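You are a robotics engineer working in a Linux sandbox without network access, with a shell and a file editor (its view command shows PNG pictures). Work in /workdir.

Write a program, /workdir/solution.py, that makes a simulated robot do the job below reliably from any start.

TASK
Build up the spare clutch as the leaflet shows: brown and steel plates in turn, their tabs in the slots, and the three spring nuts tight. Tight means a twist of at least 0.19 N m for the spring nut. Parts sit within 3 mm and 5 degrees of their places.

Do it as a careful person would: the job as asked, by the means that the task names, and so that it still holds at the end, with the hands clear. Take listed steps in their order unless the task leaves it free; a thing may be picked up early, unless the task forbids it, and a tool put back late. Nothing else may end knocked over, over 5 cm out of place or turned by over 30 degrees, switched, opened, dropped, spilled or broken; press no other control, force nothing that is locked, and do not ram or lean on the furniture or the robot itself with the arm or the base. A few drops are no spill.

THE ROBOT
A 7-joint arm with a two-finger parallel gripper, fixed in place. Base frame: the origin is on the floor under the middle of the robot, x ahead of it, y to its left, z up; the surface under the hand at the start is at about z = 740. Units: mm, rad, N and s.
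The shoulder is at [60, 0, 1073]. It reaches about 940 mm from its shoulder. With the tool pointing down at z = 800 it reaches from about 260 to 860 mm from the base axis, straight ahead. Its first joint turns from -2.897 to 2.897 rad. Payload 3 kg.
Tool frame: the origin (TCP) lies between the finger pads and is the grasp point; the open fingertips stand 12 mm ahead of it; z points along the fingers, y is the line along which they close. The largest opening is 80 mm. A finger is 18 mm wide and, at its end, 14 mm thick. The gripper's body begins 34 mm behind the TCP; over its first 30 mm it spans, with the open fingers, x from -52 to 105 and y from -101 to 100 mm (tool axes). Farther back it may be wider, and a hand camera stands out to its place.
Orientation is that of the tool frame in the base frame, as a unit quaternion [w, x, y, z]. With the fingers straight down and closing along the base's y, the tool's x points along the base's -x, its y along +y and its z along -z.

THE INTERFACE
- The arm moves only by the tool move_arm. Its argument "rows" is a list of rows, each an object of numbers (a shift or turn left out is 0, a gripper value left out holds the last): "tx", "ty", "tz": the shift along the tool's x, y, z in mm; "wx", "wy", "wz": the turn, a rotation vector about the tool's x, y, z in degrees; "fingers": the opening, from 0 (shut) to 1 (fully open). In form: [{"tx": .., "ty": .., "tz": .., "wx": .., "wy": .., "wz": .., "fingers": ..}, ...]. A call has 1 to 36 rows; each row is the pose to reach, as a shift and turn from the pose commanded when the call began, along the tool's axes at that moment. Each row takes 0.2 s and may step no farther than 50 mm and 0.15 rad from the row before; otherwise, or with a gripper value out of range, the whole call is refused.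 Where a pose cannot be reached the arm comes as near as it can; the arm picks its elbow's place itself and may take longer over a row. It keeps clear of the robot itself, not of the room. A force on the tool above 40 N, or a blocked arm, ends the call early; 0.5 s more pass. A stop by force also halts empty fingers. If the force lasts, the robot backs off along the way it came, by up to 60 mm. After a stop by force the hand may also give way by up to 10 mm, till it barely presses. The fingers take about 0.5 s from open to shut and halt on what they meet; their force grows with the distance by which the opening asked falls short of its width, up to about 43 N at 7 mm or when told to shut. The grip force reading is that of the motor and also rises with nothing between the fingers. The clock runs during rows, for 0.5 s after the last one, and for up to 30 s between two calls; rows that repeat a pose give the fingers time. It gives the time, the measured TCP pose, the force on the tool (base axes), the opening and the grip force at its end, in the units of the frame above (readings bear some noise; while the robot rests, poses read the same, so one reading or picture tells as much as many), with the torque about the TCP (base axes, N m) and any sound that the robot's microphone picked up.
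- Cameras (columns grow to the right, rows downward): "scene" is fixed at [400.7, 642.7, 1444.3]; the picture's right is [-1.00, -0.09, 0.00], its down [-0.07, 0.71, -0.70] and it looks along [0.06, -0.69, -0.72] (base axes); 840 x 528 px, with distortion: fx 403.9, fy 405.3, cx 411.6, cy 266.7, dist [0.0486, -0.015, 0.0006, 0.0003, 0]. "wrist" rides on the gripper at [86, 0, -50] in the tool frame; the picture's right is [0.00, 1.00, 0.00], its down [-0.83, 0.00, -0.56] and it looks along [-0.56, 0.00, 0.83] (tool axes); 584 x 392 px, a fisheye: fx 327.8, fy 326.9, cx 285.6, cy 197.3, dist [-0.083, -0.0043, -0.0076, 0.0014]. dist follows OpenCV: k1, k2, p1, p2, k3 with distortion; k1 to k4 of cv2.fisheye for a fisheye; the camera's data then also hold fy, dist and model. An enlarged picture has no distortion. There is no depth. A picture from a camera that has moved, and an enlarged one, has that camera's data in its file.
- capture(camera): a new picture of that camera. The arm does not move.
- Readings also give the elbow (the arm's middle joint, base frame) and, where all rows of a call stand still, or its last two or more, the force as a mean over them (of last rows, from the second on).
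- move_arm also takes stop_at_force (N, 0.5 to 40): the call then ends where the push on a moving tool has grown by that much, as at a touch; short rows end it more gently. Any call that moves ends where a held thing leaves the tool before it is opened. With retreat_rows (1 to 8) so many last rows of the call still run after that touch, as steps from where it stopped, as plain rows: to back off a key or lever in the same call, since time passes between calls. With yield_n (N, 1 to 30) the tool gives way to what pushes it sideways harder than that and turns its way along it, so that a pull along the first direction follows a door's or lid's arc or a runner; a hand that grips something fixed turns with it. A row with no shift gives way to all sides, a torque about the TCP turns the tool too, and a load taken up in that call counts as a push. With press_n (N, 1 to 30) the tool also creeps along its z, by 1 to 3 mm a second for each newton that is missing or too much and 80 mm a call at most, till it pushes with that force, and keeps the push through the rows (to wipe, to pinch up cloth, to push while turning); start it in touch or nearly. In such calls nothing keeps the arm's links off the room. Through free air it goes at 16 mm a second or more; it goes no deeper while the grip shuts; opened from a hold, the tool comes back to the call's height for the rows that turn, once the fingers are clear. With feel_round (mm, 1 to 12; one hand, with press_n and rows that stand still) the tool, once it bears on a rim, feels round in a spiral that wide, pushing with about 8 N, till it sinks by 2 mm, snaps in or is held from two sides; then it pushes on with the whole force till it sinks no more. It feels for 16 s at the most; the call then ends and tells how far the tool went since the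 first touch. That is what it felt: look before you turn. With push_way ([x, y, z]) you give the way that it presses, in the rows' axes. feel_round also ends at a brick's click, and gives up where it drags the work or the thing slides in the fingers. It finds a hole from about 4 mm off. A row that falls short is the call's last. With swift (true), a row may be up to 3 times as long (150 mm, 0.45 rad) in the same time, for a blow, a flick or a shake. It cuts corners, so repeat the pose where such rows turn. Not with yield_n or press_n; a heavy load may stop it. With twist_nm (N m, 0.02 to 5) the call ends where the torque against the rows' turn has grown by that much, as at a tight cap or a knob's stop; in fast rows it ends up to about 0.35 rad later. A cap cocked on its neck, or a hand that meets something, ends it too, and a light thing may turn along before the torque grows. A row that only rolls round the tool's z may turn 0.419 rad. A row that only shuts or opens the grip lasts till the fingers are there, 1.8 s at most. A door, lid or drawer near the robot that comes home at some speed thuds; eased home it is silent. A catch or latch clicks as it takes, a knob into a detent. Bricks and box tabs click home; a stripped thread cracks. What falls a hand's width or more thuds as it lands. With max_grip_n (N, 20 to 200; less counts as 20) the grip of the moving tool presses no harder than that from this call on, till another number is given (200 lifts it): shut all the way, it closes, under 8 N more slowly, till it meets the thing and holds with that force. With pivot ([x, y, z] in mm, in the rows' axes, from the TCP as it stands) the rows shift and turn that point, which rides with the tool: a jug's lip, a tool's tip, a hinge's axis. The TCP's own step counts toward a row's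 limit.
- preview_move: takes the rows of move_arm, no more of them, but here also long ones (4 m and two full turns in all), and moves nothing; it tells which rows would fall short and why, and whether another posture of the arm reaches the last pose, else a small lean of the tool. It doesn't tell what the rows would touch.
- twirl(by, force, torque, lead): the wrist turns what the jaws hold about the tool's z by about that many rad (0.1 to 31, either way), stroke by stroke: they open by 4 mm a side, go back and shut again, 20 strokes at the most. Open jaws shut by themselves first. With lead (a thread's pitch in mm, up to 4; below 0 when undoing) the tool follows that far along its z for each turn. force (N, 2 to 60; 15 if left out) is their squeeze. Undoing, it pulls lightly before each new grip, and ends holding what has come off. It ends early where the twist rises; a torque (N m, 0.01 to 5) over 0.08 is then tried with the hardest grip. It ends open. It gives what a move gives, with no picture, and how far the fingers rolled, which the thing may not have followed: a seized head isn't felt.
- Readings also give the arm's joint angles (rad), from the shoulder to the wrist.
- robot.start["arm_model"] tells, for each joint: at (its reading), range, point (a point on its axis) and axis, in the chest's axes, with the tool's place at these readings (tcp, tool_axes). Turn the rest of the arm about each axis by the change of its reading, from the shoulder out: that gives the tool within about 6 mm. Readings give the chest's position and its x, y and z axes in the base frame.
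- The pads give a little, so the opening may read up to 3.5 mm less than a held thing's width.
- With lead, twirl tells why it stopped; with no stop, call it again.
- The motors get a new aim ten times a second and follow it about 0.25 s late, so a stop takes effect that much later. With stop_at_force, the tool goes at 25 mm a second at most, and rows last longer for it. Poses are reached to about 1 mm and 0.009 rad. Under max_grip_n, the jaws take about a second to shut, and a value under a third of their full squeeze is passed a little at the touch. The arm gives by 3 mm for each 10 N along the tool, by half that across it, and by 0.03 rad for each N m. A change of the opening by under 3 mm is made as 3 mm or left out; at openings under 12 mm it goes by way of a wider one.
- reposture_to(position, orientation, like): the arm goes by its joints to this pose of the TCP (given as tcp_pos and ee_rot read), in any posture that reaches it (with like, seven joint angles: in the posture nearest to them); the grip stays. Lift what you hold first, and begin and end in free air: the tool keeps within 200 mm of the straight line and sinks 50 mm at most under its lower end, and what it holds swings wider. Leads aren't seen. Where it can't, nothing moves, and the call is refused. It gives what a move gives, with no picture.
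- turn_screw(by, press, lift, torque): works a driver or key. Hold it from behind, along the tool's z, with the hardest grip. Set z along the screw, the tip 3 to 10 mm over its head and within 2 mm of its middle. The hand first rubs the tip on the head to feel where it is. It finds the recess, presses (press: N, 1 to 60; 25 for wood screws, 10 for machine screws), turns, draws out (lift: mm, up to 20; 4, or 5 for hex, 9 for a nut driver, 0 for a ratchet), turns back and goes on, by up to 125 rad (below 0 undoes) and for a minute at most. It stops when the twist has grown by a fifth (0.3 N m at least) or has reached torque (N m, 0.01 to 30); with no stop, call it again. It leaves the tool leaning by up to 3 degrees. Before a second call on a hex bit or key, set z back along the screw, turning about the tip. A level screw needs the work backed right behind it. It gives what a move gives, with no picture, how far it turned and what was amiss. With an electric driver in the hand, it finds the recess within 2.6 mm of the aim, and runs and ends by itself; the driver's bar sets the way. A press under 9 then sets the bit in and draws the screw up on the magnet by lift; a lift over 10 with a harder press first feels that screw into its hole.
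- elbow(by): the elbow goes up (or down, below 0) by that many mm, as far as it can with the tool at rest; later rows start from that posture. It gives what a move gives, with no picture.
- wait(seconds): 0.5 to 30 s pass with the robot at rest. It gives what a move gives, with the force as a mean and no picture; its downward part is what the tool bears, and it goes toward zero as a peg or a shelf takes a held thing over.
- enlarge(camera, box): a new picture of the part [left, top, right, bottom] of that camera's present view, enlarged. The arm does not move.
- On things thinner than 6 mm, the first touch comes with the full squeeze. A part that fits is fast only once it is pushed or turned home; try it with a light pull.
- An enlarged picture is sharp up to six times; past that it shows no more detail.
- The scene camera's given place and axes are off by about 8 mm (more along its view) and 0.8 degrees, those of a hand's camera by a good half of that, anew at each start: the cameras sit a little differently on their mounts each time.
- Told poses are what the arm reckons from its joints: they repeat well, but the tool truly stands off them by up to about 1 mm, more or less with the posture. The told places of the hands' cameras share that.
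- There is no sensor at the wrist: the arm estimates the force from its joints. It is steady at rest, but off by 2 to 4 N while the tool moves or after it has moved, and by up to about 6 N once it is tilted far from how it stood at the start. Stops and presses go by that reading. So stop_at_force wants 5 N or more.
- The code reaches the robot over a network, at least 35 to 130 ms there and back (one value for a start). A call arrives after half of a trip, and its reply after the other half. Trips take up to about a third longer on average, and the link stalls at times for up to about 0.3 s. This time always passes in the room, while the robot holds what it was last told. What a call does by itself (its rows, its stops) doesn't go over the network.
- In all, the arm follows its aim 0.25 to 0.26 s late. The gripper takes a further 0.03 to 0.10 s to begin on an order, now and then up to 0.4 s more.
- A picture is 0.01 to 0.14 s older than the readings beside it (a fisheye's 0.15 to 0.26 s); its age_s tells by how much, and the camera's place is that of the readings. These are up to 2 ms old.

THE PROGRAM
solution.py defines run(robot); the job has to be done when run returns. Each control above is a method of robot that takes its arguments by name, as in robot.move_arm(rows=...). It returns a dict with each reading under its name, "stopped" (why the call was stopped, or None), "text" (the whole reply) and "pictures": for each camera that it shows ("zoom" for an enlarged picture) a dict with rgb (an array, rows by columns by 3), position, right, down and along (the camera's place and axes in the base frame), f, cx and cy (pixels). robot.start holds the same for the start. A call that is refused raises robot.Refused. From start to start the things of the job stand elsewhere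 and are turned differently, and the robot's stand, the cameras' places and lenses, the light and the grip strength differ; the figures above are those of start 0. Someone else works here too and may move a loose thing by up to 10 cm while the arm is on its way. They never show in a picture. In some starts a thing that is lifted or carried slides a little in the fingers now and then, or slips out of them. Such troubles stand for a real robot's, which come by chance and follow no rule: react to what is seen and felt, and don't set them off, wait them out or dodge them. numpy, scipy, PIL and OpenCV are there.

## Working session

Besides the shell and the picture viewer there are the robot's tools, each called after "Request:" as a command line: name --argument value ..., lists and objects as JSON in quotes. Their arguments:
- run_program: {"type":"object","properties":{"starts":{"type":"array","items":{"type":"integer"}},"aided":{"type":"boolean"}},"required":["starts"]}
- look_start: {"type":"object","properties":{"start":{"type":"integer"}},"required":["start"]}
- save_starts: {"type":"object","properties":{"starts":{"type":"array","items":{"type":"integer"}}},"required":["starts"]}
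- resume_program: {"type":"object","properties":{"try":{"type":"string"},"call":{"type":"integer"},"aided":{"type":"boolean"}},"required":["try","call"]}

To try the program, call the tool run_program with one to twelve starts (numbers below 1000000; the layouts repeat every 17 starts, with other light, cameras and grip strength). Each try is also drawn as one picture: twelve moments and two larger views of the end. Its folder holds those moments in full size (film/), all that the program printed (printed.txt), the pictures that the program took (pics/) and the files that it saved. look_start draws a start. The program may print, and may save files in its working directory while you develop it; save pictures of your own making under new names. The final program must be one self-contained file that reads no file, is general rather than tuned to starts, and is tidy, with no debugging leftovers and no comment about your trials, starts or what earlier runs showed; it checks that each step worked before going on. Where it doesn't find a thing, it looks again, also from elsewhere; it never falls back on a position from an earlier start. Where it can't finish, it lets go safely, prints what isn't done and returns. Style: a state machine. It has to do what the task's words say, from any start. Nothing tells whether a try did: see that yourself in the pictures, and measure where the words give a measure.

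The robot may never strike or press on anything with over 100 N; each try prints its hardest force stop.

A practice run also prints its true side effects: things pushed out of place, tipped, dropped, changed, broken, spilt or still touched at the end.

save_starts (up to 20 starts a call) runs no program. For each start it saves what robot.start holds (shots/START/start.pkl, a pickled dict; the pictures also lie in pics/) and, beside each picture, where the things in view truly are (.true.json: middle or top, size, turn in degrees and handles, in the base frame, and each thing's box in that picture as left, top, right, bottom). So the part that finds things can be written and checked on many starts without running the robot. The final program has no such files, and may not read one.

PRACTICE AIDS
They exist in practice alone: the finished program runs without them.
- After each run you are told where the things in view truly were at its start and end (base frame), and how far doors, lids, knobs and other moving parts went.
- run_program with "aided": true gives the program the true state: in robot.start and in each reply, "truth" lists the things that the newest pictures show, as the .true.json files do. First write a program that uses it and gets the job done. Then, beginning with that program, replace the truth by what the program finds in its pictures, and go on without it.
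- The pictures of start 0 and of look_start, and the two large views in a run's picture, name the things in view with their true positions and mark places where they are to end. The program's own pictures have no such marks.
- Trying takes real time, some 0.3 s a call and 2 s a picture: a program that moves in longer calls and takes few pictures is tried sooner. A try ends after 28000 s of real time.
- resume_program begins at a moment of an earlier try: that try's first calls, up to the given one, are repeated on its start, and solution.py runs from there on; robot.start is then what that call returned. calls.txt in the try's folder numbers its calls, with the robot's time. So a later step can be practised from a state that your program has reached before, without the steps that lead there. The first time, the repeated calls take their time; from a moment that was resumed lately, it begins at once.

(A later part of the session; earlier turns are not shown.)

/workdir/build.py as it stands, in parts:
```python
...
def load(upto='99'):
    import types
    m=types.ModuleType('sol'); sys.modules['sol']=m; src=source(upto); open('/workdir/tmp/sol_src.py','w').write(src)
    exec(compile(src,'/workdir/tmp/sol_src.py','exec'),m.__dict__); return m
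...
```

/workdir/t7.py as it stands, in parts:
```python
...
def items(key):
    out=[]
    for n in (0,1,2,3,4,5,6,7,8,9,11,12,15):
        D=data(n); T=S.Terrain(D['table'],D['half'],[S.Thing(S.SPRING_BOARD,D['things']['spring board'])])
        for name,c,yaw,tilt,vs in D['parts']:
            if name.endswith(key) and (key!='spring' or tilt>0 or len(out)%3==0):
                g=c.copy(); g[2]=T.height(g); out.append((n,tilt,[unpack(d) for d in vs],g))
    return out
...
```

```bash
cd /workdir && cat src/52_*.py src/55_*.py src/57_*.py src/60_*.py; cat exp/c2.py exp/common.py
```

```text
# ----------------------------------------------------------------------------------------------
# Finding the loose things
# ----------------------------------------------------------------------------------------------

class Looks:
    """How a kind of thing shows from above: its colour and the spread of that, the radii between
    which it has that colour, the tilts at which it may lie, and the turns about its axis that differ."""

    def __init__(self, colour, spread, radii, tilts, spins):
        self.colour, self.spread, self.radii, self.tilts, self.spins = colour, spread, radii, tilts, spins


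LEAST_QUALITY = 0.42
METAL = (0.0, -0.02), (0.11, 0.14)
LOOKS = {
    DRIVER: Looks((0.2, -0.95), (0.14, 0.3), (0, 12), (0,), range(0, 360, 3)),
    COVER: Looks(*METAL, (0, 50), (0, 15), range(0, 120, 5)),
    BROWN: Looks((0.45, -0.47), (0.07, 0.12), (39, 50), (0, 15), range(0, 60, 3)),
    STEEL: Looks(*METAL, (39, 50), (0,), range(0, 60, 3)),
    PUSHER: Looks((0.23, -0.9), (0.13, 0.25), (0, 7), (0, 46, 90, 135, 180), (0,)),
    SPRING: Looks((1.15, -0.1), (0.4, 0.22), (0, 7), (0, 30, 60, 90), (0,)),
    NUT: Looks(*METAL, (0, 7), (0, 35, 70, 105, 140, 180), range(0, 60, 12))}


def is_small(shape):
    return shape.radius < 20


def resting_poses(shape, ground, tilt):
    """The poses in which the shape may lie at this tilt on this point of the ground."""
    lean = turn(y=tilt)
    height = DRIVER_AXIS if shape is DRIVER else -(shape.edges[:, :3] @ lean[2]).min()
    yaws = (0,) if tilt % 180 == 0 else range(0, 360, 20 if is_small(shape) else 60)
    return [pose(ground + height * UP, turn(z=yaw) @ lean @ turn(z=spin - yaw))
            for yaw in yaws for spin in LOOKS[shape].spins]


def identify(shape, views, ground, reach, cover=None):
    """Finds how the shape lies near this point of the ground. Of the ways that fit, it takes the one
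    that accounts for most edges. Gives the pose and its quality."""
    cell = 0.4 if is_small(shape) else 1.0
    slack = (4, 4, 4) + ((0.1, 0.1, 3) if shape is DRIVER else (15, 15, 15))
    fits = [locate(shape, views, resting_poses(shape, ground, tilt), reach, cell, slack, 2, cover)
            for tilt in LOOKS[shape].tilts]
    return max(fits, key=lambda fit: (fit[1] - 0.45) * sum(len(visible_edges(shape, fit[0], view)[0]) for view in views))


def outline_mask(view, grid, things, margin):
    """The cells of the grid in front of which the view shows one of these things."""
    mask = np.zeros((grid.count, grid.count), np.uint8)
    for thing in things:
        cells = np.rint((view.onto_plane(thing.skin(), grid.z)[:, :2] - grid.corner) / grid.cell).astype(int)
        cells = cells[((cells >= 0) & (cells < grid.count)).all(axis=1)]
        mask[cells[:, 1], cells[:, 0]] = 1
    return cv2.dilate(mask, np.ones((3, 3)), iterations=round(margin / grid.cell)) > 0


def colour_spots(shape, view, grid, free):
    """Where the free cells of the grid have the shape's colour: pairs of a score (0 to 1) and a point."""
    looks = LOOKS[shape]
    colours, shown = view.colours(grid)
    match = likeness(colours, looks.colour, looks.spread) * shown * free
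    inner, outer = np.array(looks.radii) / grid.cell
    scores = ring_mean(match, inner, outer) - ring_mean(match, 1.2 * outer + 4, 1.2 * outer + 8)
    if inner > 0:
        scores -= 0.7 * ring_mean(match, 0, 0.8 * inner)
    rows, columns = np.nonzero((scores > 0.15) & (scores == ndimage.maximum_filter(scores, int(2 * outer))))
    return list(zip(scores[rows, columns], grid.point(columns, rows)))


# ----------------------------------------------------------------------------------------------
# Keeping the hand clear
# ----------------------------------------------------------------------------------------------

def box_points(low, high, spacing):
    """Points on the faces of a box."""
    axes = [np.linspace(a, b, math.ceil((b - a) / spacing) + 1) for a, b in zip(low, high)]
    points = np.stack(np.meshgrid(*axes), axis=-1).reshape(-1, 3)
    return points[((points == low) | (points == high)).any(axis=1)]


def finger_points():
    """One finger, with y counted from its pad."""
    points = np.vstack([box_points((-9, 0, -6), (9, 14.2, FINGERTIP), 2.0), box_points((-9, 0, -34), (9, 14.2, -6), 3.5)])
    flare = np.clip(-6.0 - points[:, 2], 0.0, 19.0) / 19.0
    return points * np.c_[1 + flare / 6, 1 + flare * 0.85, np.ones(len(points))]


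def body_points():
    """The hand's body, its fittings, the camera and the wrist, all with some mm to spare."""
    camera = box_points((-18, -20, -33), (18, 20, 3), 5.0) @ turn(y=-34).T + (85, 0, -56)
    wrist = [arc(radius, z, count)[:, :3] for radius, count, levels in ((50, 40, range(-100, -165, -8)),
                                                                        (100, 60, range(-150, -300, -12)))
             for z in levels]
    return np.vstack([box_points((-23, -104, -45), (23, 104, -31), 4.0), box_points((-32, -104, -105), (32, 104, -45), 7.0),
                      box_points((-56, -20, -83), (-28, 20, -40), 4.0), box_points((28, -16, -96), (85, 16, -66), 6.0),
                      camera] + wrist)


FINGER_POINTS, BODY_POINTS = finger_points(), body_points()


def hand_points(gap, narrow=None):
    """The hand with its fingers at this opening, or at all openings from `narrow` to it."""
    gaps = [gap] if narrow is None else [gap, narrow]
    return np.vstack([(FINGER_POINTS + (0, value / 2, 0)) * (1, side, 1) for value in gaps for side in (1, -1)]
                     + [BODY_POINTS])


class Terrain:
    """The height of everything over the table, walls included, in cells of a millimetre. Whatever is
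    above it can rise straight up."""

    MARGINS = (0, 1, 2, 4, 8, 16)

    def __init__(self, table, half, things):
        self.frame = table @ pose((-half[0] - 250, -half[1] - 20, 0))
        heights = np.full((int(2 * half[0]) + 270, int(2 * half[1]) + 40), 3000, np.float32)
        heights[:-20, 20:-20] = table[2, 3]
        self.layers = [heights]
        for thing in things:
            points = thing.skin()
            np.maximum.at(heights, self.cells(points), points[:, 2].astype(np.float32))
        for step in np.diff(self.MARGINS):
            disc = np.uint8(np.hypot(*np.mgrid[-step:step + 1, -step:step + 1]) < step + 0.3)
            self.layers.append(cv2.dilate(self.layers[-1], disc))

    def cells(self, points):
        local = np.rint((points - self.frame[:3, 3]) @ self.frame[:3, :2]).astype(int)
        return tuple(np.moveaxis(np.clip(local, 0, np.array(self.layers[0].shape) - 1), -1, 0))

    def height(self, points, margin=0):
        """The highest thing within the margin of each point."""
        return self.layers[self.MARGINS.index(margin)][self.cells(np.asarray(points))]

    def buries(self, points):
        return points[..., 2] < self.height(points) - 0.8

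    def room(self, points, above=0.6):
        """How far these points could all move sideways without touching anything; -1 if they do touch."""
        cells, room = self.cells(points), -1
        for margin, layer in zip(self.MARGINS, self.layers):
            if (points[:, 2] < layer[cells] + above).any():
                break
            room = margin
        return room

    def in_sight(self, eye, points):
        """The share of the points that nothing hides from the eye."""
        rays = points[:, None] + unit(eye - points)[:, None] * np.arange(2.0, 130.0, 2.0)[:, None]
        return 1.0 - self.buries(rays).any(axis=1).mean()


def find_loose(views, table, half, fixed, wanted, masked):
    """Looks for as many things of each shape as are wanted, the large ones first. `fixed` are the
    things known to stand on the table; in front of the `masked` ones it does not look."""
    grids = [Grid(view.middle(table[2, 3] + 17), 200, 1.5) for view in views]
    free = [(np.abs(apply(inverse(table), grid.points())[..., :2]) < half - 8).all(axis=-1)
            & ~outline_mask(view, grid, masked, 3.0) for view, grid in zip(views, grids)]
    found = []
    for shape in LOOKS:
        terrain = Terrain(table, half, fixed + found)
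        spots = [(score, point, index) for index, view in enumerate(views) if wanted.get(shape)
                 for score, point in colour_spots(shape, view, grids[index], free[index])]
        fits, tried = [], []
        for score, point, index in sorted(spots, key=lambda spot: -spot[0]):
            seen = [views[index].onto_plane(thing.position, point[2]) for _, thing in fits]
            if any(flat_distance(point, other) < 0.4 * shape.radius + 7 for other in seen + tried):
                continue
            if len(tried) > 3 or len(fits) >= wanted[shape] and score < 0.7 * fits[wanted[shape] - 1][0]:
                break
            ground = np.r_[point[:2], terrain.height(point + polar(LOOKS[shape].radii[0], 45))]
            others = sorted((view for view in views if view is not views[index] and view.shows(point, 25)),
                            key=lambda view: flat_distance(view.eye, point))
            frame, quality = identify(shape, [views[index]] + others[:2], ground, 30 if shape is DRIVER else 12,
                                      terrain.buries)
            print('   spot', shape.name, round(score, 2), point.round(), len(others), 'q', round(quality, 2), frame[:3, 3].round(1), round(tilt_of(frame)))  # DEV
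            if quality < LEAST_QUALITY:
                tried.append(point)
            elif all(np.linalg.norm(frame[:3, 3] - thing.position) > 10 for _, thing in fits):
                fits.append((score, Thing(shape, frame)))
        things = [thing for _, thing in fits[:wanted.get(shape, 0)]]
        free = [cells & ~outline_mask(view, grid, things, 3.0) for cells, view, grid in zip(free, views, grids)]
        found += things
    return found


# ----------------------------------------------------------------------------------------------
# The bench: what is known of it, and moving and looking about on it
# ----------------------------------------------------------------------------------------------

CRUISE = 150.0          # the tool's height over the table on its way from place to place


class Bench:
    def __init__(self, robot):
        self.robot = robot
        self.arm = Arm(robot)
        self.eye = Eye(robot, self.arm)
        self.reaches, self.bearing = self.arm.kinematics.reaches, self.arm.kinematics.bearing
        self.table, self.half = None, None
        self.basket = self.leaflet = self.plate_board = self.spring_board = None
        self.loose = []         # the parts that lie about, and the nut driver
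        self.fitted = []        # the parts in the basket, with their poses in its frame
        self.held = None        # the part in the hand, with its pose in the tool's frame

    def things(self):
        fitted = [Thing(part.shape, self.basket.frame @ part.frame) for part in self.fitted]
        return [self.basket, self.leaflet, self.plate_board, self.spring_board] + self.loose + fitted

    def terrain(self, *without):
        return Terrain(self.table, self.half, [thing for thing in self.things() if thing not in without])

    def carried_points(self):
        points = hand_points(self.arm.gap)
        return points if self.held is None else np.vstack([points, self.held.skin(5)])

    def travel(self, goal, gap=None):
        """Goes to a pose from above. Where the leaflet or a wall is in the way, it keeps to the front."""
        terrain, points = self.terrain(), self.carried_points()
        level = max(self.table[2, 3] + CRUISE, min(self.arm.position[2], goal[2, 3]))
        ends = [raised(frame, max(0.0, level - frame[2, 3])) for frame in (self.arm.pose, goal)]
        aside = []
        for frame in ends:
            x, y, _ = local = apply(inverse(self.table), frame[:3, 3])
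            inner = np.array([min(x, -110.0), np.clip(y, 260 - self.half[1], self.half[1] - 260), local[2]])
            aside.append(pose(apply(self.table, inner), frame[:3, :3]))
        for route in (ends, [ends[0], *aside, ends[1]]):
            frames = [frame for a, b in zip(route, route[1:]) for frame in self.arm.path(a, b, 25.0, 5.0)]
            if all(terrain.room(apply(frame, points), 3.0) >= 0 for frame in frames):
                break
        self.arm.go(*route, goal, gap=gap)

    def viewpoint(self, point, distance, slant, yaw=None, avoid=(), target=None):
        """A tool pose from which the camera sees the point from about that far, looking `slant` degrees
        off the vertical, near this yaw and well apart from the camera places to avoid."""
        terrain = self.terrain(target)
        hand = self.carried_points()
        spots = point + np.array([polar(5.0, angle) for angle in (0, 90, 180, 270)])
        yaw = self.bearing(point) if yaw is None else yaw
        options = []
        for swing, extra, stretch in itertools.product(range(-150, 181, 30), (0, 12, 24), (1.0, 1.25, 1.5)):
            rise = np.clip(34.0 - slant - extra, -6.0, 12.0)
            frame = self.eye.aimed_at(point, distance * stretch, yaw + swing, 34.0 - slant - extra - rise, rise)
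            eye = apply(frame, self.eye.mount[:3, 3])
            sameness = sum(max(0.0, 36.0 - angle_between(eye - point, other - point)) for other in avoid)
            options.append((abs(swing) / 60 + extra / 8 + 8 * (stretch - 1) + sameness / 4, frame, eye))
        best = (np.inf, None)
        for cost, frame, eye in sorted(options, key=lambda option: option[0]):
            if cost < best[0] and terrain.room(apply(frame, hand), 12.0) >= 8:
                cost += 12 * (1 - terrain.in_sight(eye, spots))
                if cost < best[0] and self.reaches(frame):
                    best = (cost, frame)
        if best[1] is None:
            raise Setback("there is no place to look from")
        return best[1]

    def look(self, point, radius, distance=150.0, slant=25.0, **options):
        """Goes where the camera sees the point well, and takes an enlarged picture."""
        self.travel(self.viewpoint(point, distance, slant, **options))
        return self.eye.zoom(point, radius)


def first_sight(bench):
    """Roughly where the basket stands: from the first pictures, else from new ones with the hand turned."""
    robot, arm, eye = bench.robot, bench.arm, bench.eye
    scene, wrist = (robot.start["pictures"][camera] for camera in ("scene", "wrist"))
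    views = [View(scene, camera_pose(scene)), eye.view_of(wrist)]
    for swing in (0, 60, -60, 120, None):
        for view in views:
            view.balance()
        score, centre = max((spot_basket(view) for view in views), key=lambda pair: pair[0])
        if score > 0.12:
            return centre
        if swing is not None:
            arm.go(pose(arm.position, hand_rotation(bench.bearing(arm.position) + swing)))
            scene = robot.capture(camera="scene")["pictures"]["scene"]
            views = [View(scene, camera_pose(scene)), eye.whole()]
    raise Setback("the basket is not to be seen")


def sight_fingers(bench):
    """The tool's pose as the camera sees it, and the quality of that fit."""
    arm = bench.arm
    view = bench.eye.zoom(apply(arm.pose, (0, 0, 2)), 72.0)
    from_above = pose(rotation=turn_onto(arm.position - view.eye, -UP))
    view.camera, view.tool = from_above @ view.camera, None
    frames = [raised(from_above @ arm.pose, height) for height in sorted(range(-26, 27), key=abs)]
    frame, quality = locate(fingers_shape(arm.gap), [view], frames, 20, 0.4, (3, 3, 3, 0.5, 0.5, 0.5), 6)
    return inverse(view.camera) @ frame, quality


def calibrate_eye(bench, centre):
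    """Finds the basket and the camera's true place on the hand, from several sides of the basket."""
    arm, eye = bench.arm, bench.eye
    bearing = bench.bearing(centre)
    arm.go(raised(arm.pose, max(0.0, 1000 - arm.position[2])), gap=FULL_GAP)
    for swing in (0, 40, -40):
        arm.go(eye.aimed_at(centre + 10 * UP, 300, bearing + swing, 5, 8))
        fingers, quality = sight_fingers(bench)
        if quality > 0.7:
            break
    else:
        raise Setback("the fingers are not to be made out")
    eye.mount = pose(-eye.mount[:3, :3] @ fingers[:3, 3], eye.mount[:3, :3])
    view = eye.whole()
    view.balance()
    eye.cast = view.cast
    score, centre = spot_basket(view)
    if score < 0.08:
        raise Setback("the basket is not where it seemed to be")
    aim, sightings = centre + 10 * UP, []
    frames = [pose(centre, turn(z=yaw)) for yaw in range(0, 360, 3)]
    for swing, pitch in ((0, 5), (-80, 15), (0, -15), (80, 15), (40, 0), (-40, 0), (-60, 10), (60, 10)):
        goal = eye.aimed_at(aim, 210, bearing + swing, pitch, 8)
        if not bench.reaches(goal):
            continue
        arm.go(goal)
        view = eye.zoom(aim, 95)
        frame, quality = locate(BASKET, [view], frames, 30, 1.0, (5, 5, 5, 1, 1, 3), 4)
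        if quality > 0.55:
            frames = [pose(frame[:3, 3], turn(z=heading(frame[:, 0])))]
            sightings.append((arm.pose, inverse(view.camera) @ frame))
        if len(sightings) == 4:
            mount, frame, misfits = calibrate(sightings, fingers, eye.mount)
            print('calib', mount[:3, 3], turn_vector(inverse(eye.mount) @ mount), frame[:3, 3], heading(frame[:, 0]), misfits)  # DEV
            if misfits.max() < 1.0:
                eye.mount, bench.basket = mount, Thing(BASKET, frame)
                return
            del sightings[misfits.argmax()]
    raise Setback("the basket is not to be made out")


def map_bench(bench):
    """Finds the table, the boards and the leaflet from high above."""
    arm, eye, basket = bench.arm, bench.eye, bench.basket.position
    floor = basket - BASKET_FLOOR * UP
    bearing, reach = bench.bearing(basket), flat_distance(basket, arm.kinematics.shoulder)
    views = []
    for swing in (0, 27, -27):
        place = polar(0.8 * reach, bearing + swing, floor[2] + 320) + arm.kinematics.shoulder * (1, 1, 0)
        arm.go(pose(place, hand_rotation(bearing + 0.5 * swing, 0 if swing == 0 else 12)))
        views.append(eye.whole())
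    bench.table, bench.half = find_table(views, floor)
    (plates, plates_quality), (springs, springs_quality) = find_boards(views, bench.table)
    leaflet, leaflet_quality = find_leaflet(views[0], bench.table)
    print('map', bench.half, plates[:3, 3], plates_quality, springs[:3, 3], springs_quality, leaflet[:3, 3], leaflet_quality)  # DEV
    if min(plates_quality, springs_quality, leaflet_quality) < 0.5:
        raise Setback("the boards or the leaflet are not to be made out")
    bench.plate_board, bench.spring_board = Thing(PLATE_BOARD, plates), Thing(SPRING_BOARD, springs)
    bench.leaflet = Thing(LEAFLET, leaflet)


def run(robot):
    robot=Log(robot); T=my_truth(robot); V={}
    try:
        bench=Bench(robot); arm,eye=bench.arm,bench.eye
        calibrate_eye(bench,first_sight(bench)); map_bench(bench)
        c=bench.spring_board.position; V['survey']=[]
        for i,x in enumerate((-175,0,175)):
            for y in (175,0,-175)[::1 if i%2==0 else -1]:
                p=c+bench.table[:3,:3]@(x,y,0)
                p[2]=max(p[2],bench.terrain().height(p))
                try: V['survey'].append(bench.look(p,125,270,5))
                except Setback as e: print(x,y,e)
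        V['parts']=[]
        for name,c,yaw,tilt in T:
            c=np.array(c); big='plate' in name
            if ('board' in name or 'leaf' in name or 'basket' in name or 'driver' in name or 'steel' in name) or flat_distance(c,bench.spring_board.position)>330: continue
            vs=[]
            for k in range(2):
                vs.append(bench.look(c,75 if big else 24,200 if big else 150,20 if big else 28,avoid=[v.eye for v in vs]))
            V['parts'].append((name,c,yaw,tilt,vs))
    finally:
        def pack(v): return dict(pic=dict(v.lens,rgb=v.rgb.astype(np.uint8)),camera=v.camera,tool=v.tool,gap=v.gap,cast=v.cast)
        D=dict(mount=eye.mount,table=bench.table,half=bench.half,things={t.shape.name:t.frame for t in bench.things()},survey=[pack(v) for v in V['survey']],parts=[p[:4]+([pack(v) for v in p[4]],) for p in V['parts']])
        pickle.dump(D,open('data.pkl','wb'))
import pickle
class Log:
    def __init__(s,robot):
        s._r=robot; s.start=robot.start; s.Refused=robot.Refused; s.L=[]
    def __getattr__(s,n):
        f=getattr(s._r,n)
        def g(**kw):
            r=f(**kw); s.L.append((n,kw,r)); return r
        return g
    def save(s):
        pickle.dump((s.start,s.L),open('log.pkl','wb'))
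np.set_printoptions(precision=2,suppress=True,linewidth=200)
def show_truth(reply,names):
    for t in reply.get('truth',{}).get('things',[]) if isinstance(reply.get('truth'),dict) else reply.get('truth',[]):
        if any(n in t['name'] for n in names): print('   ',t['name'],t['centre'],t['yaw'],t['tilt'],t['foot_top_z'])
def state(arm,tag):
    print(tag,'pos',arm.position,'gap',arm.gap,'grip',arm.reply['grasp_force'],'F',arm.force,'T',arm.reply['torque'],'t',arm.reply['time'],arm.reply['stopped'])
```

```bash
cd /workdir && cat exp/e2.py exp/e3.py t8.py t6.py; ls shots/0 shots/0/pics; python3 -c "
import json
for n in (0,8):
    import glob
    f=sorted(glob.glob(f'shots/{n}/pics/*scene*.true.json'))[0]
    for t in json.load(open(f)) if isinstance(json.load(open(f)),list) else json.load(open(f)).get('things',[]): print({k:v for k,v in t.items() if k!='box'})
"
```

```text
def run(robot):
    robot=Log(robot); arm=Arm(robot); eye=Eye(robot,arm); eye.mount=MOUNT0
    B=pose((572.84,-10.23,784.5),turn(z=0.14))
    def snap(p,r,names=()):
        arm.wait(0.5); v=eye.zoom(np.array(p,float),r)
        if names:
            rep=robot.capture(camera='wrist'); show_truth(rep,names)
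        return v
    def fmt(F): return '%s tilt %.2f yaw %.2f'%(F[:3,3],tilt_of(F),heading(F[:3,0]))
    def nearyaw(y,p,period):
        mid=arm.kinematics.bearing(p)+20
        return mid+wrap(y-mid,period)
    # cover
    c=np.array([636,-199,757.])
    arm.go(eye.aimed_at(c,200,-17,15),gap=45); v=snap(c,70)
    F,q=locate(COVER,v,[pose(c,turn(z=y)) for y in range(0,120,4)],10,0.7,[3,3,1,1,1,4]); print(fmt(F),q)
    F=pose(F[:3,3],turn(z=heading(F[:3,0])))
    y=nearyaw(heading(F[:3,0])+90,c,120)   # camera looks along +y of the cover (between two studs)
    F=pose(F[:3,3],turn(z=y-90))
    G=pose(apply(F,(0,-4.5,8+12)),hand_rotation(y))
    arm.go(raised(G,60),gap=36); arm.go(G,stride=10); arm.fingers(0); state(arm,'cover')
    held=inverse(arm.pose)@F
    arm.go(raised(G,120)); v=snap(apply(arm.pose@held,(0,0,5)),60)
    F2,q=refine(COVER,[v],arm.pose@held,[2,2,2,2,2,2]); print('in hand',fmt(inverse(arm.pose@held)@F2),q)
    held=inverse(arm.pose)@F2
    T=B@pose((0,0,12),turn(z=nearyaw(90,B[:3,3],120)-90))@inverse(held)
    arm.go(raised(T,70)); arm.go(raised(T,38),stride=10); snap(B[:3,3]+(0,0,40),60)
    print(arm.feel(raised(T,-2))); state(arm,'cover down'); print(arm.position-T[:3,3])
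    arm.fingers(30); arm.go(raised(arm.pose,80),stride=15); snap(B[:3,3]+(0,0,20),70,('pressure',))
    # springs
    for k,c in enumerate([(367,-141,758.),(513,-133,758.),(523,-428,749.)]):
        c=np.array(c); stud=apply(B,STUDS[k]); y=arm.kinematics.bearing(c)
        G=pose(c+(0,0,12-3),hand_rotation(y))
        arm.go(raised(G,130),gap=28); arm.go(raised(G,45)); v=snap(c,25)
        F,q=locate(SPRING,v,[pose(c)],5,0.3,[2,2,0.5,1,1,1]); print(fmt(F),q)
        G[:2,3]=F[:2,3]
        arm.go(G,stride=10); arm.fingers(0,max_grip_n=20); state(arm,'spring')
        held=inverse(arm.pose)@pose((*F[:2,3],c[2]))
        arm.go(raised(G,130)); v=snap(apply(arm.pose@held,(0,0,0)),25)
        F2,q=refine(SPRING,[v],arm.pose@held,[1,1,1,2,2,1]); print('in hand',fmt(inverse(arm.pose@held)@F2),q)
        T=pose(stud+(0,0,15.6+9),hand_rotation(nearyaw(STUD_ANGLES[k],stud,180)))
        T=shifted(T,-T[:3,:3]@held[:3,3])
        arm.go(raised(T,70)); arm.go(raised(T,35),stride=10); snap(stud+(0,0,48),25)
        print(arm.feel(raised(T,1))); state(arm,'spring down'); print(arm.position-T[:3,3])
        arm.fingers(22); arm.go(raised(arm.pose,70),stride=15); snap(B[:3,3]+(0,0,25),45,('red',))
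    # one nut
    c=np.array([428,-136,749.]); stud=apply(B,STUDS[0])
    y=arm.kinematics.bearing(c); G=pose(c+(0,0,3.5+12),hand_rotation(y))
    arm.go(raised(G,130),gap=24); arm.go(raised(G,45)); v=snap(c+(0,0,5),20)
    F,q=locate(NUT,v,[pose(c,turn(z=a)) for a in range(0,60,6)],5,0.25,[2,2,0.5,1,1,5]); print(fmt(F),q)
    G=pose((*F[:2,3],G[2,3]),hand_rotation(nearyaw(heading(F[:3,0]),c,60)))
    arm.go(raised(G,25)); arm.go(G,stride=8); arm.fingers(0,max_grip_n=200); state(arm,'nut')
    held=inverse(arm.pose)@pose((*F[:2,3],c[2]),turn(z=heading(F[:3,0])))
    arm.go(raised(G,130)); v=snap(apply(arm.pose@held,(0,0,5)),20)
    F2,q=refine(NUT,[v],arm.pose@held,[1,1,1,2,2,1]); print('in hand',fmt(inverse(arm.pose@held)@F2),q)
    T=pose(stud+(0,0,46),hand_rotation(0)); T=shifted(T,-T[:3,:3]@held[:3,3])
    arm.go(raised(T,50)); arm.go(raised(T,4),stride=10); snap(stud+(0,0,48),25)
    print(arm.feel(raised(T,-20),stride=1)); state(arm,'nut down'); print(arm.position-T[:3,3]); snap(stud+(0,0,45),25,('nut',))
    for i in range(5):
        r=arm.read(robot.twirl(by=12.0,force=20,torque=0.25,lead=1.0)); print(r['text']); state(arm,'twirl'); snap(stud+(0,0,42),25,('nut',))
    robot.save()
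def run(robot):
    robot=Log(robot); arm=Arm(robot)
    def tr(): return [t['yaw'] for t in robot.capture(camera='wrist')['truth'] if ('nut' in t['name'] and t['centre'][2]>800)][0]
    P=np.array((591.7,1.2,833.8))
    def stroke(th,step,span=40,sign=1,air=False):
        n=tr(); y=40+wrap(n+30-40,60)
        p=P+(0,0,20 if air else 0)
        G=pose(p,hand_rotation(y)); arm.go(G,gap=18); arm.fingers(0); arm.wait(0.5); t0=arm.reply['torque'][2]
        fr=[pose(p,hand_rotation(y-sign*a)) for a in np.arange(step,span+0.1,step)]
        ok=arm.send(fr,**({'twist_nm':th} if th else {})); t1=arm.reply['torque'][2]; g=arm.gap; st=arm.reply['stopped']
        y1=arm.kinematics.split(arm.pose)[0]
        arm.fingers(18)
        print('air' if air else 'nut','th',th,'step',step,'turned %.1f'%(y-y1),'Tz',t0,t1,'gap',g,'nut',n,'->',tr(),'STOP' if st else '',[l for l in arm.reply['text'].split('\n') if 'sound' in l])
    for th in (0.05,0.08,0.1,0.12,0.15,0.2):
        stroke(th,2,air=True); stroke(th,6,air=True)
    stroke(None,6,60)
    for step in (1,3,8):
        for th in (0.1,0.15,0.2,0.25,0.3,0.35,0.4,0.5):
            stroke(th,step,30)
        stroke(None,3,30,-1); stroke(None,3,20,-1)
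    robot.save()
from dev import *
import sys
SH={'spring':S.SPRING,'nut':S.NUT,'pusher':S.PUSHER,'plate':S.COVER,'brown':S.BROWN}
for n in map(int,sys.argv[1:]):
    D=data(n); V=[unpack(d) for d in D['survey']]; t=time.time()
    B,q=S.refine(S.SPRING_BOARD,V,D['things']['spring board'],(3,3,1,0.1,0.1,1),(3,2,1.5,1,0.7,0.5))
    fixed=[S.Thing(S.BASKET,D['things']['basket']),S.Thing(S.LEAFLET,D['things']['leaflet']),S.Thing(S.SPRING_BOARD,B),S.Thing(S.PLATE_BOARD,D['things']['plate board'])]
    print('start',n)
    found=S.find_loose(V,D['table'],D['half'],fixed,{S.DRIVER:1,S.COVER:1,S.BROWN:1,S.PUSHER:1,S.SPRING:3,S.NUT:3},fixed[:2])
    for name,c,yaw,tilt,vs in D['parts']:
        sh=SH['brown' if 'brown' in name else name.split()[-1]]; mid=(sh.skin.max(0)+sh.skin.min(0))/2
        e=[(np.linalg.norm(S.apply(f.frame,mid)-c),S.tilt_of(f.frame)) for f in found if f.shape is sh]
        d,tl=min(e) if e else (999,0)
        if d>3 or min(abs(tl-tilt),abs(180-tl-tilt) if sh is S.SPRING else 99)>8: print('  BAD',name,c,tilt,round(d,1),round(tl))
    print('  driver',[S.apply(S.inverse(B),f.position) for f in found if f.shape is S.DRIVER],'%.1fs'%(time.time()-t))
from dev import *
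import sys
SH={'spring':S.SPRING,'nut':S.NUT,'pusher':S.PUSHER,'plate':S.COVER,'brown':S.BROWN}
rng=np.random.default_rng(1); bad=[]
for n in map(int,sys.argv[1:]):
    D=data(n); T=S.Terrain(D['table'],D['half'],[S.Thing(S.SPRING_BOARD,D['things']['spring board'])])
    for name,c,yaw,tilt,vs in D['parts']:
        sh=SH['brown' if 'brown' in name else name.split()[-1]]; V=[unpack(d) for d in vs]
        g=c+np.r_[rng.normal(0,2.5,2),0]; g[2]=T.height(g)
        t=time.time(); fr,q=S.identify(sh,V,g,12)
        mid=(sh.skin.max(0)+sh.skin.min(0))/2; e=S.apply(fr,mid)-c; tl=S.tilt_of(fr)
        if sh is S.SPRING: tl=min(tl,180-tl)
        flag=np.abs(e).max()>2.5 or abs(tl-tilt)>4
        print(n,'%-15s'%sh.name,'q %.2f'%q,e.round(1),'tilt %.1f / %d'%(tl,tilt),'%.1fs'%(time.time()-t),'<<<<' if flag else '')
        if flag: bad+=[draw(v,[(sh,fr)]) for v in V]
if bad: mont(bad[:24],'tmp/m.png',6,300)
shots/0:
pics
start.pkl

shots/0/pics:
000_scene.json
000_scene.png
000_scene.true.json
000_wrist.json
000_wrist.png
000_wrist.true.json
{'name': 'clutch basket', 'centre': [573.0, -10.0, 785.0], 'size': [160.0, 160.0, 90.0], 'yaw': -180.0, 'tilt': 0, 'foot_top_z': [740.0, 830.0]}
{'name': 'brown friction plate', 'centre': [405.0, 203.0, 758.0], 'size': [115.0, 106.0, 3.0], 'yaw': -79.0, 'tilt': 0, 'foot_top_z': [757.0, 760.0]}
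{'name': 'steel clutch plate', 'centre': [376.0, 347.0, 758.0], 'size': [104.0, 104.0, 2.0], 'yaw': -79.0, 'tilt': 0, 'foot_top_z': [757.0, 759.0]}
{'name': 'brown friction plate', 'centre': [520.0, 375.0, 758.0], 'size': [115.0, 106.0, 3.0], 'yaw': -79.0, 'tilt': 0, 'foot_top_z': [757.0, 760.0]}
{'name': 'steel clutch plate', 'centre': [548.0, 232.0, 758.0], 'size': [104.0, 104.0, 2.0], 'yaw': -79.0, 'tilt': 0, 'foot_top_z': [757.0, 759.0]}
{'name': 'brown friction plate', 'centre': [590.0, -343.0, 758.0], 'size': [115.0, 106.0, 3.0], 'yaw': -90.0, 'tilt': 0, 'foot_top_z': [757.0, 760.0]}
{'name': 'clutch pusher', 'centre': [591.0, -349.0, 756.0], 'size': [16.0, 16.0, 15.0], 'yaw': -95.0, 'tilt': 180, 'foot_top_z': [749.0, 764.0]}
{'name': 'pressure plate', 'centre': [636.0, -199.0, 767.0], 'size': [103.0, 103.0, 20.0], 'yaw': 97.0, 'tilt': 0, 'foot_top_z': [757.0, 777.0]}
{'name': 'red clutch spring', 'centre': [367.0, -141.0, 758.0], 'size': [15.0, 15.0, 18.0], 'yaw': 73.0, 'tilt': 0, 'foot_top_z': [749.0, 767.0]}
{'name': 'red clutch spring', 'centre': [513.0, -133.0, 758.0], 'size': [15.0, 15.0, 18.0], 'yaw': -79.0, 'tilt': 0, 'foot_top_z': [749.0, 767.0]}
{'name': 'red clutch spring', 'centre': [523.0, -428.0, 749.0], 'size': [15.0, 15.0, 18.0], 'yaw': 24.0, 'tilt': 0, 'foot_top_z': [740.0, 758.0]}
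{'name': 'spring nut', 'centre': [428.0, -136.0, 754.0], 'size': [17.0, 17.0, 11.0], 'yaw': -56.0, 'tilt': 0, 'foot_top_z': [749.0, 760.0]}
{'name': 'spring nut', 'centre': [466.0, -359.0, 754.0], 'size': [17.0, 17.0, 11.0], 'yaw': 66.0, 'tilt': 0, 'foot_top_z': [749.0, 760.0]}
{'name': 'spring nut', 'centre': [450.0, -210.0, 754.0], 'size': [17.0, 17.0, 11.0], 'yaw': 104.0, 'tilt': 0, 'foot_top_z': [749.0, 760.0]}
{'name': 'clutch plate board', 'centre': [462.0, 289.0, 748.0], 'size': [300.0, 300.0, 17.0], 'yaw': -79.0, 'tilt': 0, 'foot_top_z': [740.0, 757.0]}
{'name': 'clutch basket', 'centre': [502.0, 514.0, 785.0], 'size': [160.0, 160.0, 90.0], 'yaw': -44.0, 'tilt': 0, 'foot_top_z': [740.0, 830.0]}
{'name': 'brown friction plate', 'centre': [257.0, 558.0, 758.0], 'size': [115.0, 106.0, 3.0], 'yaw': -53.0, 'tilt': 0, 'foot_top_z': [757.0, 760.0]}
{'name': 'steel clutch plate', 'centre': [169.0, 674.0, 758.0], 'size': [104.0, 104.0, 2.0], 'yaw': -53.0, 'tilt': 0, 'foot_top_z': [757.0, 759.0]}
{'name': 'brown friction plate', 'centre': [285.0, 763.0, 758.0], 'size': [115.0, 106.0, 3.0], 'yaw': -53.0, 'tilt': 0, 'foot_top_z': [757.0, 760.0]}
{'name': 'steel clutch plate', 'centre': [373.0, 647.0, 758.0], 'size': [104.0, 104.0, 2.0], 'yaw': -53.0, 'tilt': 0, 'foot_top_z': [757.0, 759.0]}
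{'name': 'brown friction plate', 'centre': [765.0, 280.0, 766.0], 'size': [115.0, 106.0, 3.0], 'yaw': -43.0, 'tilt': 13, 'foot_top_z': [751.0, 780.0]}
{'name': 'clutch pusher', 'centre': [683.0, 500.0, 747.0], 'size': [16.0, 16.0, 15.0], 'yaw': -39.0, 'tilt': 180, 'foot_top_z': [740.0, 755.0]}
{'name': 'pressure plate', 'centre': [797.0, 212.0, 761.0], 'size': [103.0, 103.0, 20.0], 'yaw': -153.0, 'tilt': 13, 'foot_top_z': [736.0, 786.0]}
{'name': 'red clutch spring', 'centre': [715.0, 144.0, 758.0], 'size': [15.0, 15.0, 18.0], 'yaw': -140.0, 'tilt': 0, 'foot_top_z': [749.0, 767.0]}
{'name': 'red clutch spring', 'centre': [579.0, 407.0, 758.0], 'size': [15.0, 15.0, 18.0], 'yaw': -81.0, 'tilt': 0, 'foot_top_z': [749.0, 767.0]}
{'name': 'red clutch spring', 'centre': [445.0, 296.0, 747.0], 'size': [15.0, 15.0, 18.0], 'yaw': -134.0, 'tilt': 90, 'foot_top_z': [737.0, 757.0]}
{'name': 'spring nut', 'centre': [488.0, 258.0, 754.0], 'size': [17.0, 17.0, 11.0], 'yaw': -72.0, 'tilt': 0, 'foot_top_z': [749.0, 760.0]}
{'name': 'spring nut', 'centre': [479.0, 327.0, 747.0], 'size': [17.0, 17.0, 11.0], 'yaw': 36.0, 'tilt': 106, 'foot_top_z': [734.0, 759.0]}
{'name': 'spring nut', 'centre': [659.0, 380.0, 754.0], 'size': [17.0, 17.0, 11.0], 'yaw': 106.0, 'tilt': 0, 'foot_top_z': [749.0, 760.0]}
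{'name': 'clutch plate board', 'centre': [271.0, 661.0, 748.0], 'size': [300.0, 300.0, 17.0], 'yaw': -53.0, 'tilt': 0, 'foot_top_z': [740.0, 757.0]}
```

View /workdir/start0/pics/000_scene.png

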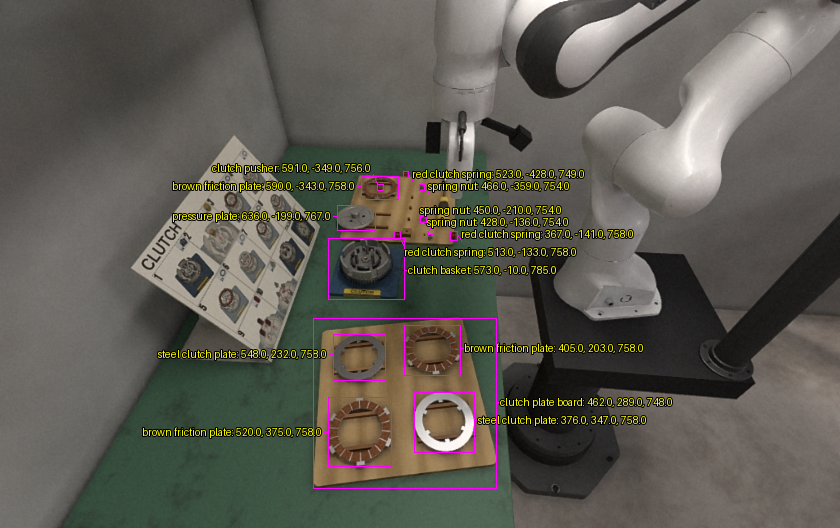

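```bash
cd /workdir && ls runs/017_start3 runs/017_start3/pics | head -60; cat runs/017_start3/printed.txt; head -30 runs/017_start3/calls.txt; cat mont.py truth.py; head -c 1500 exp/truths.py
```

```text
runs/017_start3:
calls.txt
data.pkl
film
film.png
pics
printed.txt
solution.py

runs/017_start3/pics:
000_scene.json
000_scene.png
000_wrist.json
000_wrist.png
002_wrist.json
002_wrist.png
003_zoom.json
003_zoom.png
006_zoom.json
006_zoom.png
009_zoom.json
009_zoom.png
011_zoom.json
011_zoom.png
014_zoom.json
014_zoom.png
016_wrist.json
016_wrist.png
019_wrist.json
019_wrist.png
021_wrist.json
021_wrist.png
024_zoom.json
024_zoom.png
026_zoom.json
026_zoom.png
029_zoom.json
029_zoom.png
031_zoom.json
031_zoom.png
034_zoom.json
034_zoom.png
036_zoom.json
036_zoom.png
039_zoom.json
039_zoom.png
041_zoom.json
041_zoom.png
044_zoom.json
044_zoom.png
047_zoom.json
047_zoom.png
050_zoom.json
050_zoom.png
053_zoom.json
053_zoom.png
056_zoom.json
056_zoom.png
058_zoom.json
058_zoom.png
calib [ 82.31   2.06 -48.29] [-0.25 -0.22 -0.21] [500.99 493.12 782.56] 132.7524663373574 [0.18 0.21 0.14 0.19]
map [337.66 592.47] [257.97 635.51 747.27] 0.7397670713904926 [658.27 280.52 747.55] 0.7584973478675644 [580.16 643.92 738.49] 0.8259014496364976
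1 3.5 s move_arm
2 3.6 s capture
3 3.7 s enlarge
4 5.9 s move_arm
5 6.0 s enlarge
6 12.3 s move_arm
7 12.3 s enlarge
8 16.7 s move_arm
9 16.8 s enlarge
10 21.1 s move_arm
11 21.2 s enlarge
12 25.4 s move_arm
13 25.4 s capture
14 28.2 s move_arm
15 28.3 s capture
16 32.3 s move_arm
17 32.3 s capture
18 38.9 s move_arm
19 38.9 s enlarge
20 41.9 s move_arm
21 42.0 s enlarge
22 45.1 s move_arm
23 45.2 s enlarge
24 48.8 s move_arm
25 48.9 s enlarge
26 52.8 s move_arm
27 52.9 s enlarge
28 56.1 s move_arm
29 56.1 s enlarge
30 62.6 s move_arm
import sys,cv2,numpy as np,glob
def mont(fs,out,cols=3,size=584,gain=True):
    ims=[]
    for f in fs:
        im=cv2.imread(f) if isinstance(f,str) else f
        s=size/max(im.shape[:2]); im=cv2.resize(im,None,fx=s,fy=s,interpolation=cv2.INTER_AREA if s<1 else cv2.INTER_CUBIC)
        if gain: im=np.clip(im*min(2.5,235/max(1,np.percentile(im,99.5))),0,255).astype(np.uint8)
        c=np.zeros((size,size,3),np.uint8); c[:im.shape[0],:im.shape[1]]=im[:size,:size]
        if isinstance(f,str): cv2.putText(c,f.split('/')[-1][:-4],(5,18),0,0.55,(0,255,255),1)
        ims.append(c)
    while len(ims)%cols: ims.append(np.zeros_like(ims[0]))
    cv2.imwrite(out,np.vstack([np.hstack(ims[i:i+cols]) for i in range(0,len(ims),cols)]))
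if __name__=='__main__':
    mont(sys.argv[3:],'tmp/m.png',int(sys.argv[1]),int(sys.argv[2]))
import json,numpy as np
def truth(s):
    T={}
    for c in ('scene','wrist'):
        for t in json.load(open(f'/workdir/shots/{s%17}/pics/000_{c}.true.json'))['things']: T[(t['name'],tuple(t['centre']))]=t
    return list(T.values())
TRUTHS=[([376.5, 65.8, 1077.2], [('clutch basket', [573.0, -10.0, 785.0], -180.0, 0), ('brown friction plate', [405.0, 203.0, 758.0], -79.0, 0), ('steel clutch plate', [376.0, 347.0, 758.0], -79.0, 0), ('brown friction plate', [520.0, 375.0, 758.0], -79.0, 0), ('steel clutch plate', [548.0, 232.0, 758.0], -79.0, 0), ('brown friction plate', [590.0, -343.0, 758.0], -90.0, 0), ('clutch pusher', [591.0, -349.0, 756.0], -95.0, 180), ('pressure plate', [636.0, -199.0, 767.0], 97.0, 0), ('red clutch spring', [367.0, -141.0, 758.0], 73.0, 0), ('red clutch spring', [513.0, -133.0, 758.0], -79.0, 0), ('red clutch spring', [523.0, -428.0, 749.0], 24.0, 0), ('spring nut', [428.0, -136.0, 754.0], -56.0, 0), ('spring nut', [466.0, -359.0, 754.0], 66.0, 0), ('spring nut', [450.0, -210.0, 754.0], 104.0, 0), ('clutch plate board', [462.0, 289.0, 748.0], -79.0, 0)]), ([391.9, 369.8, 1000.8], [('clutch basket', [494.0, 490.0, 785.0], -47.0, 0), ('brown friction plate', [180.0, 499.0, 758.0], -49.0, 0), ('steel clutch plate', [85.0, 609.0, 758.0], -49.0, 0), ('brown friction plate', [195.0, 705.0, 758.0], -49.0, 0), ('steel clutch plate', [291.0, 594.0, 758.0], -49.0, 0), ('brown friction plate', [751.0, 204.0, 758.0], -52.0, 0), ('clutch pusher', [796.0, 298.0, 748.0], -71.0, 90), ('pressure plate', [659.0, 275.0, 767.0], 107.0, 9), ('red clutch spring', [685.0, 149.0, 758.0], 46.0, 0), ('red clutch spring', [585.0, 354.0, 758.0], 173.0, 0), ('red clutch spring', [610.0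, 160.0, 758.0], -5.0, 0
```

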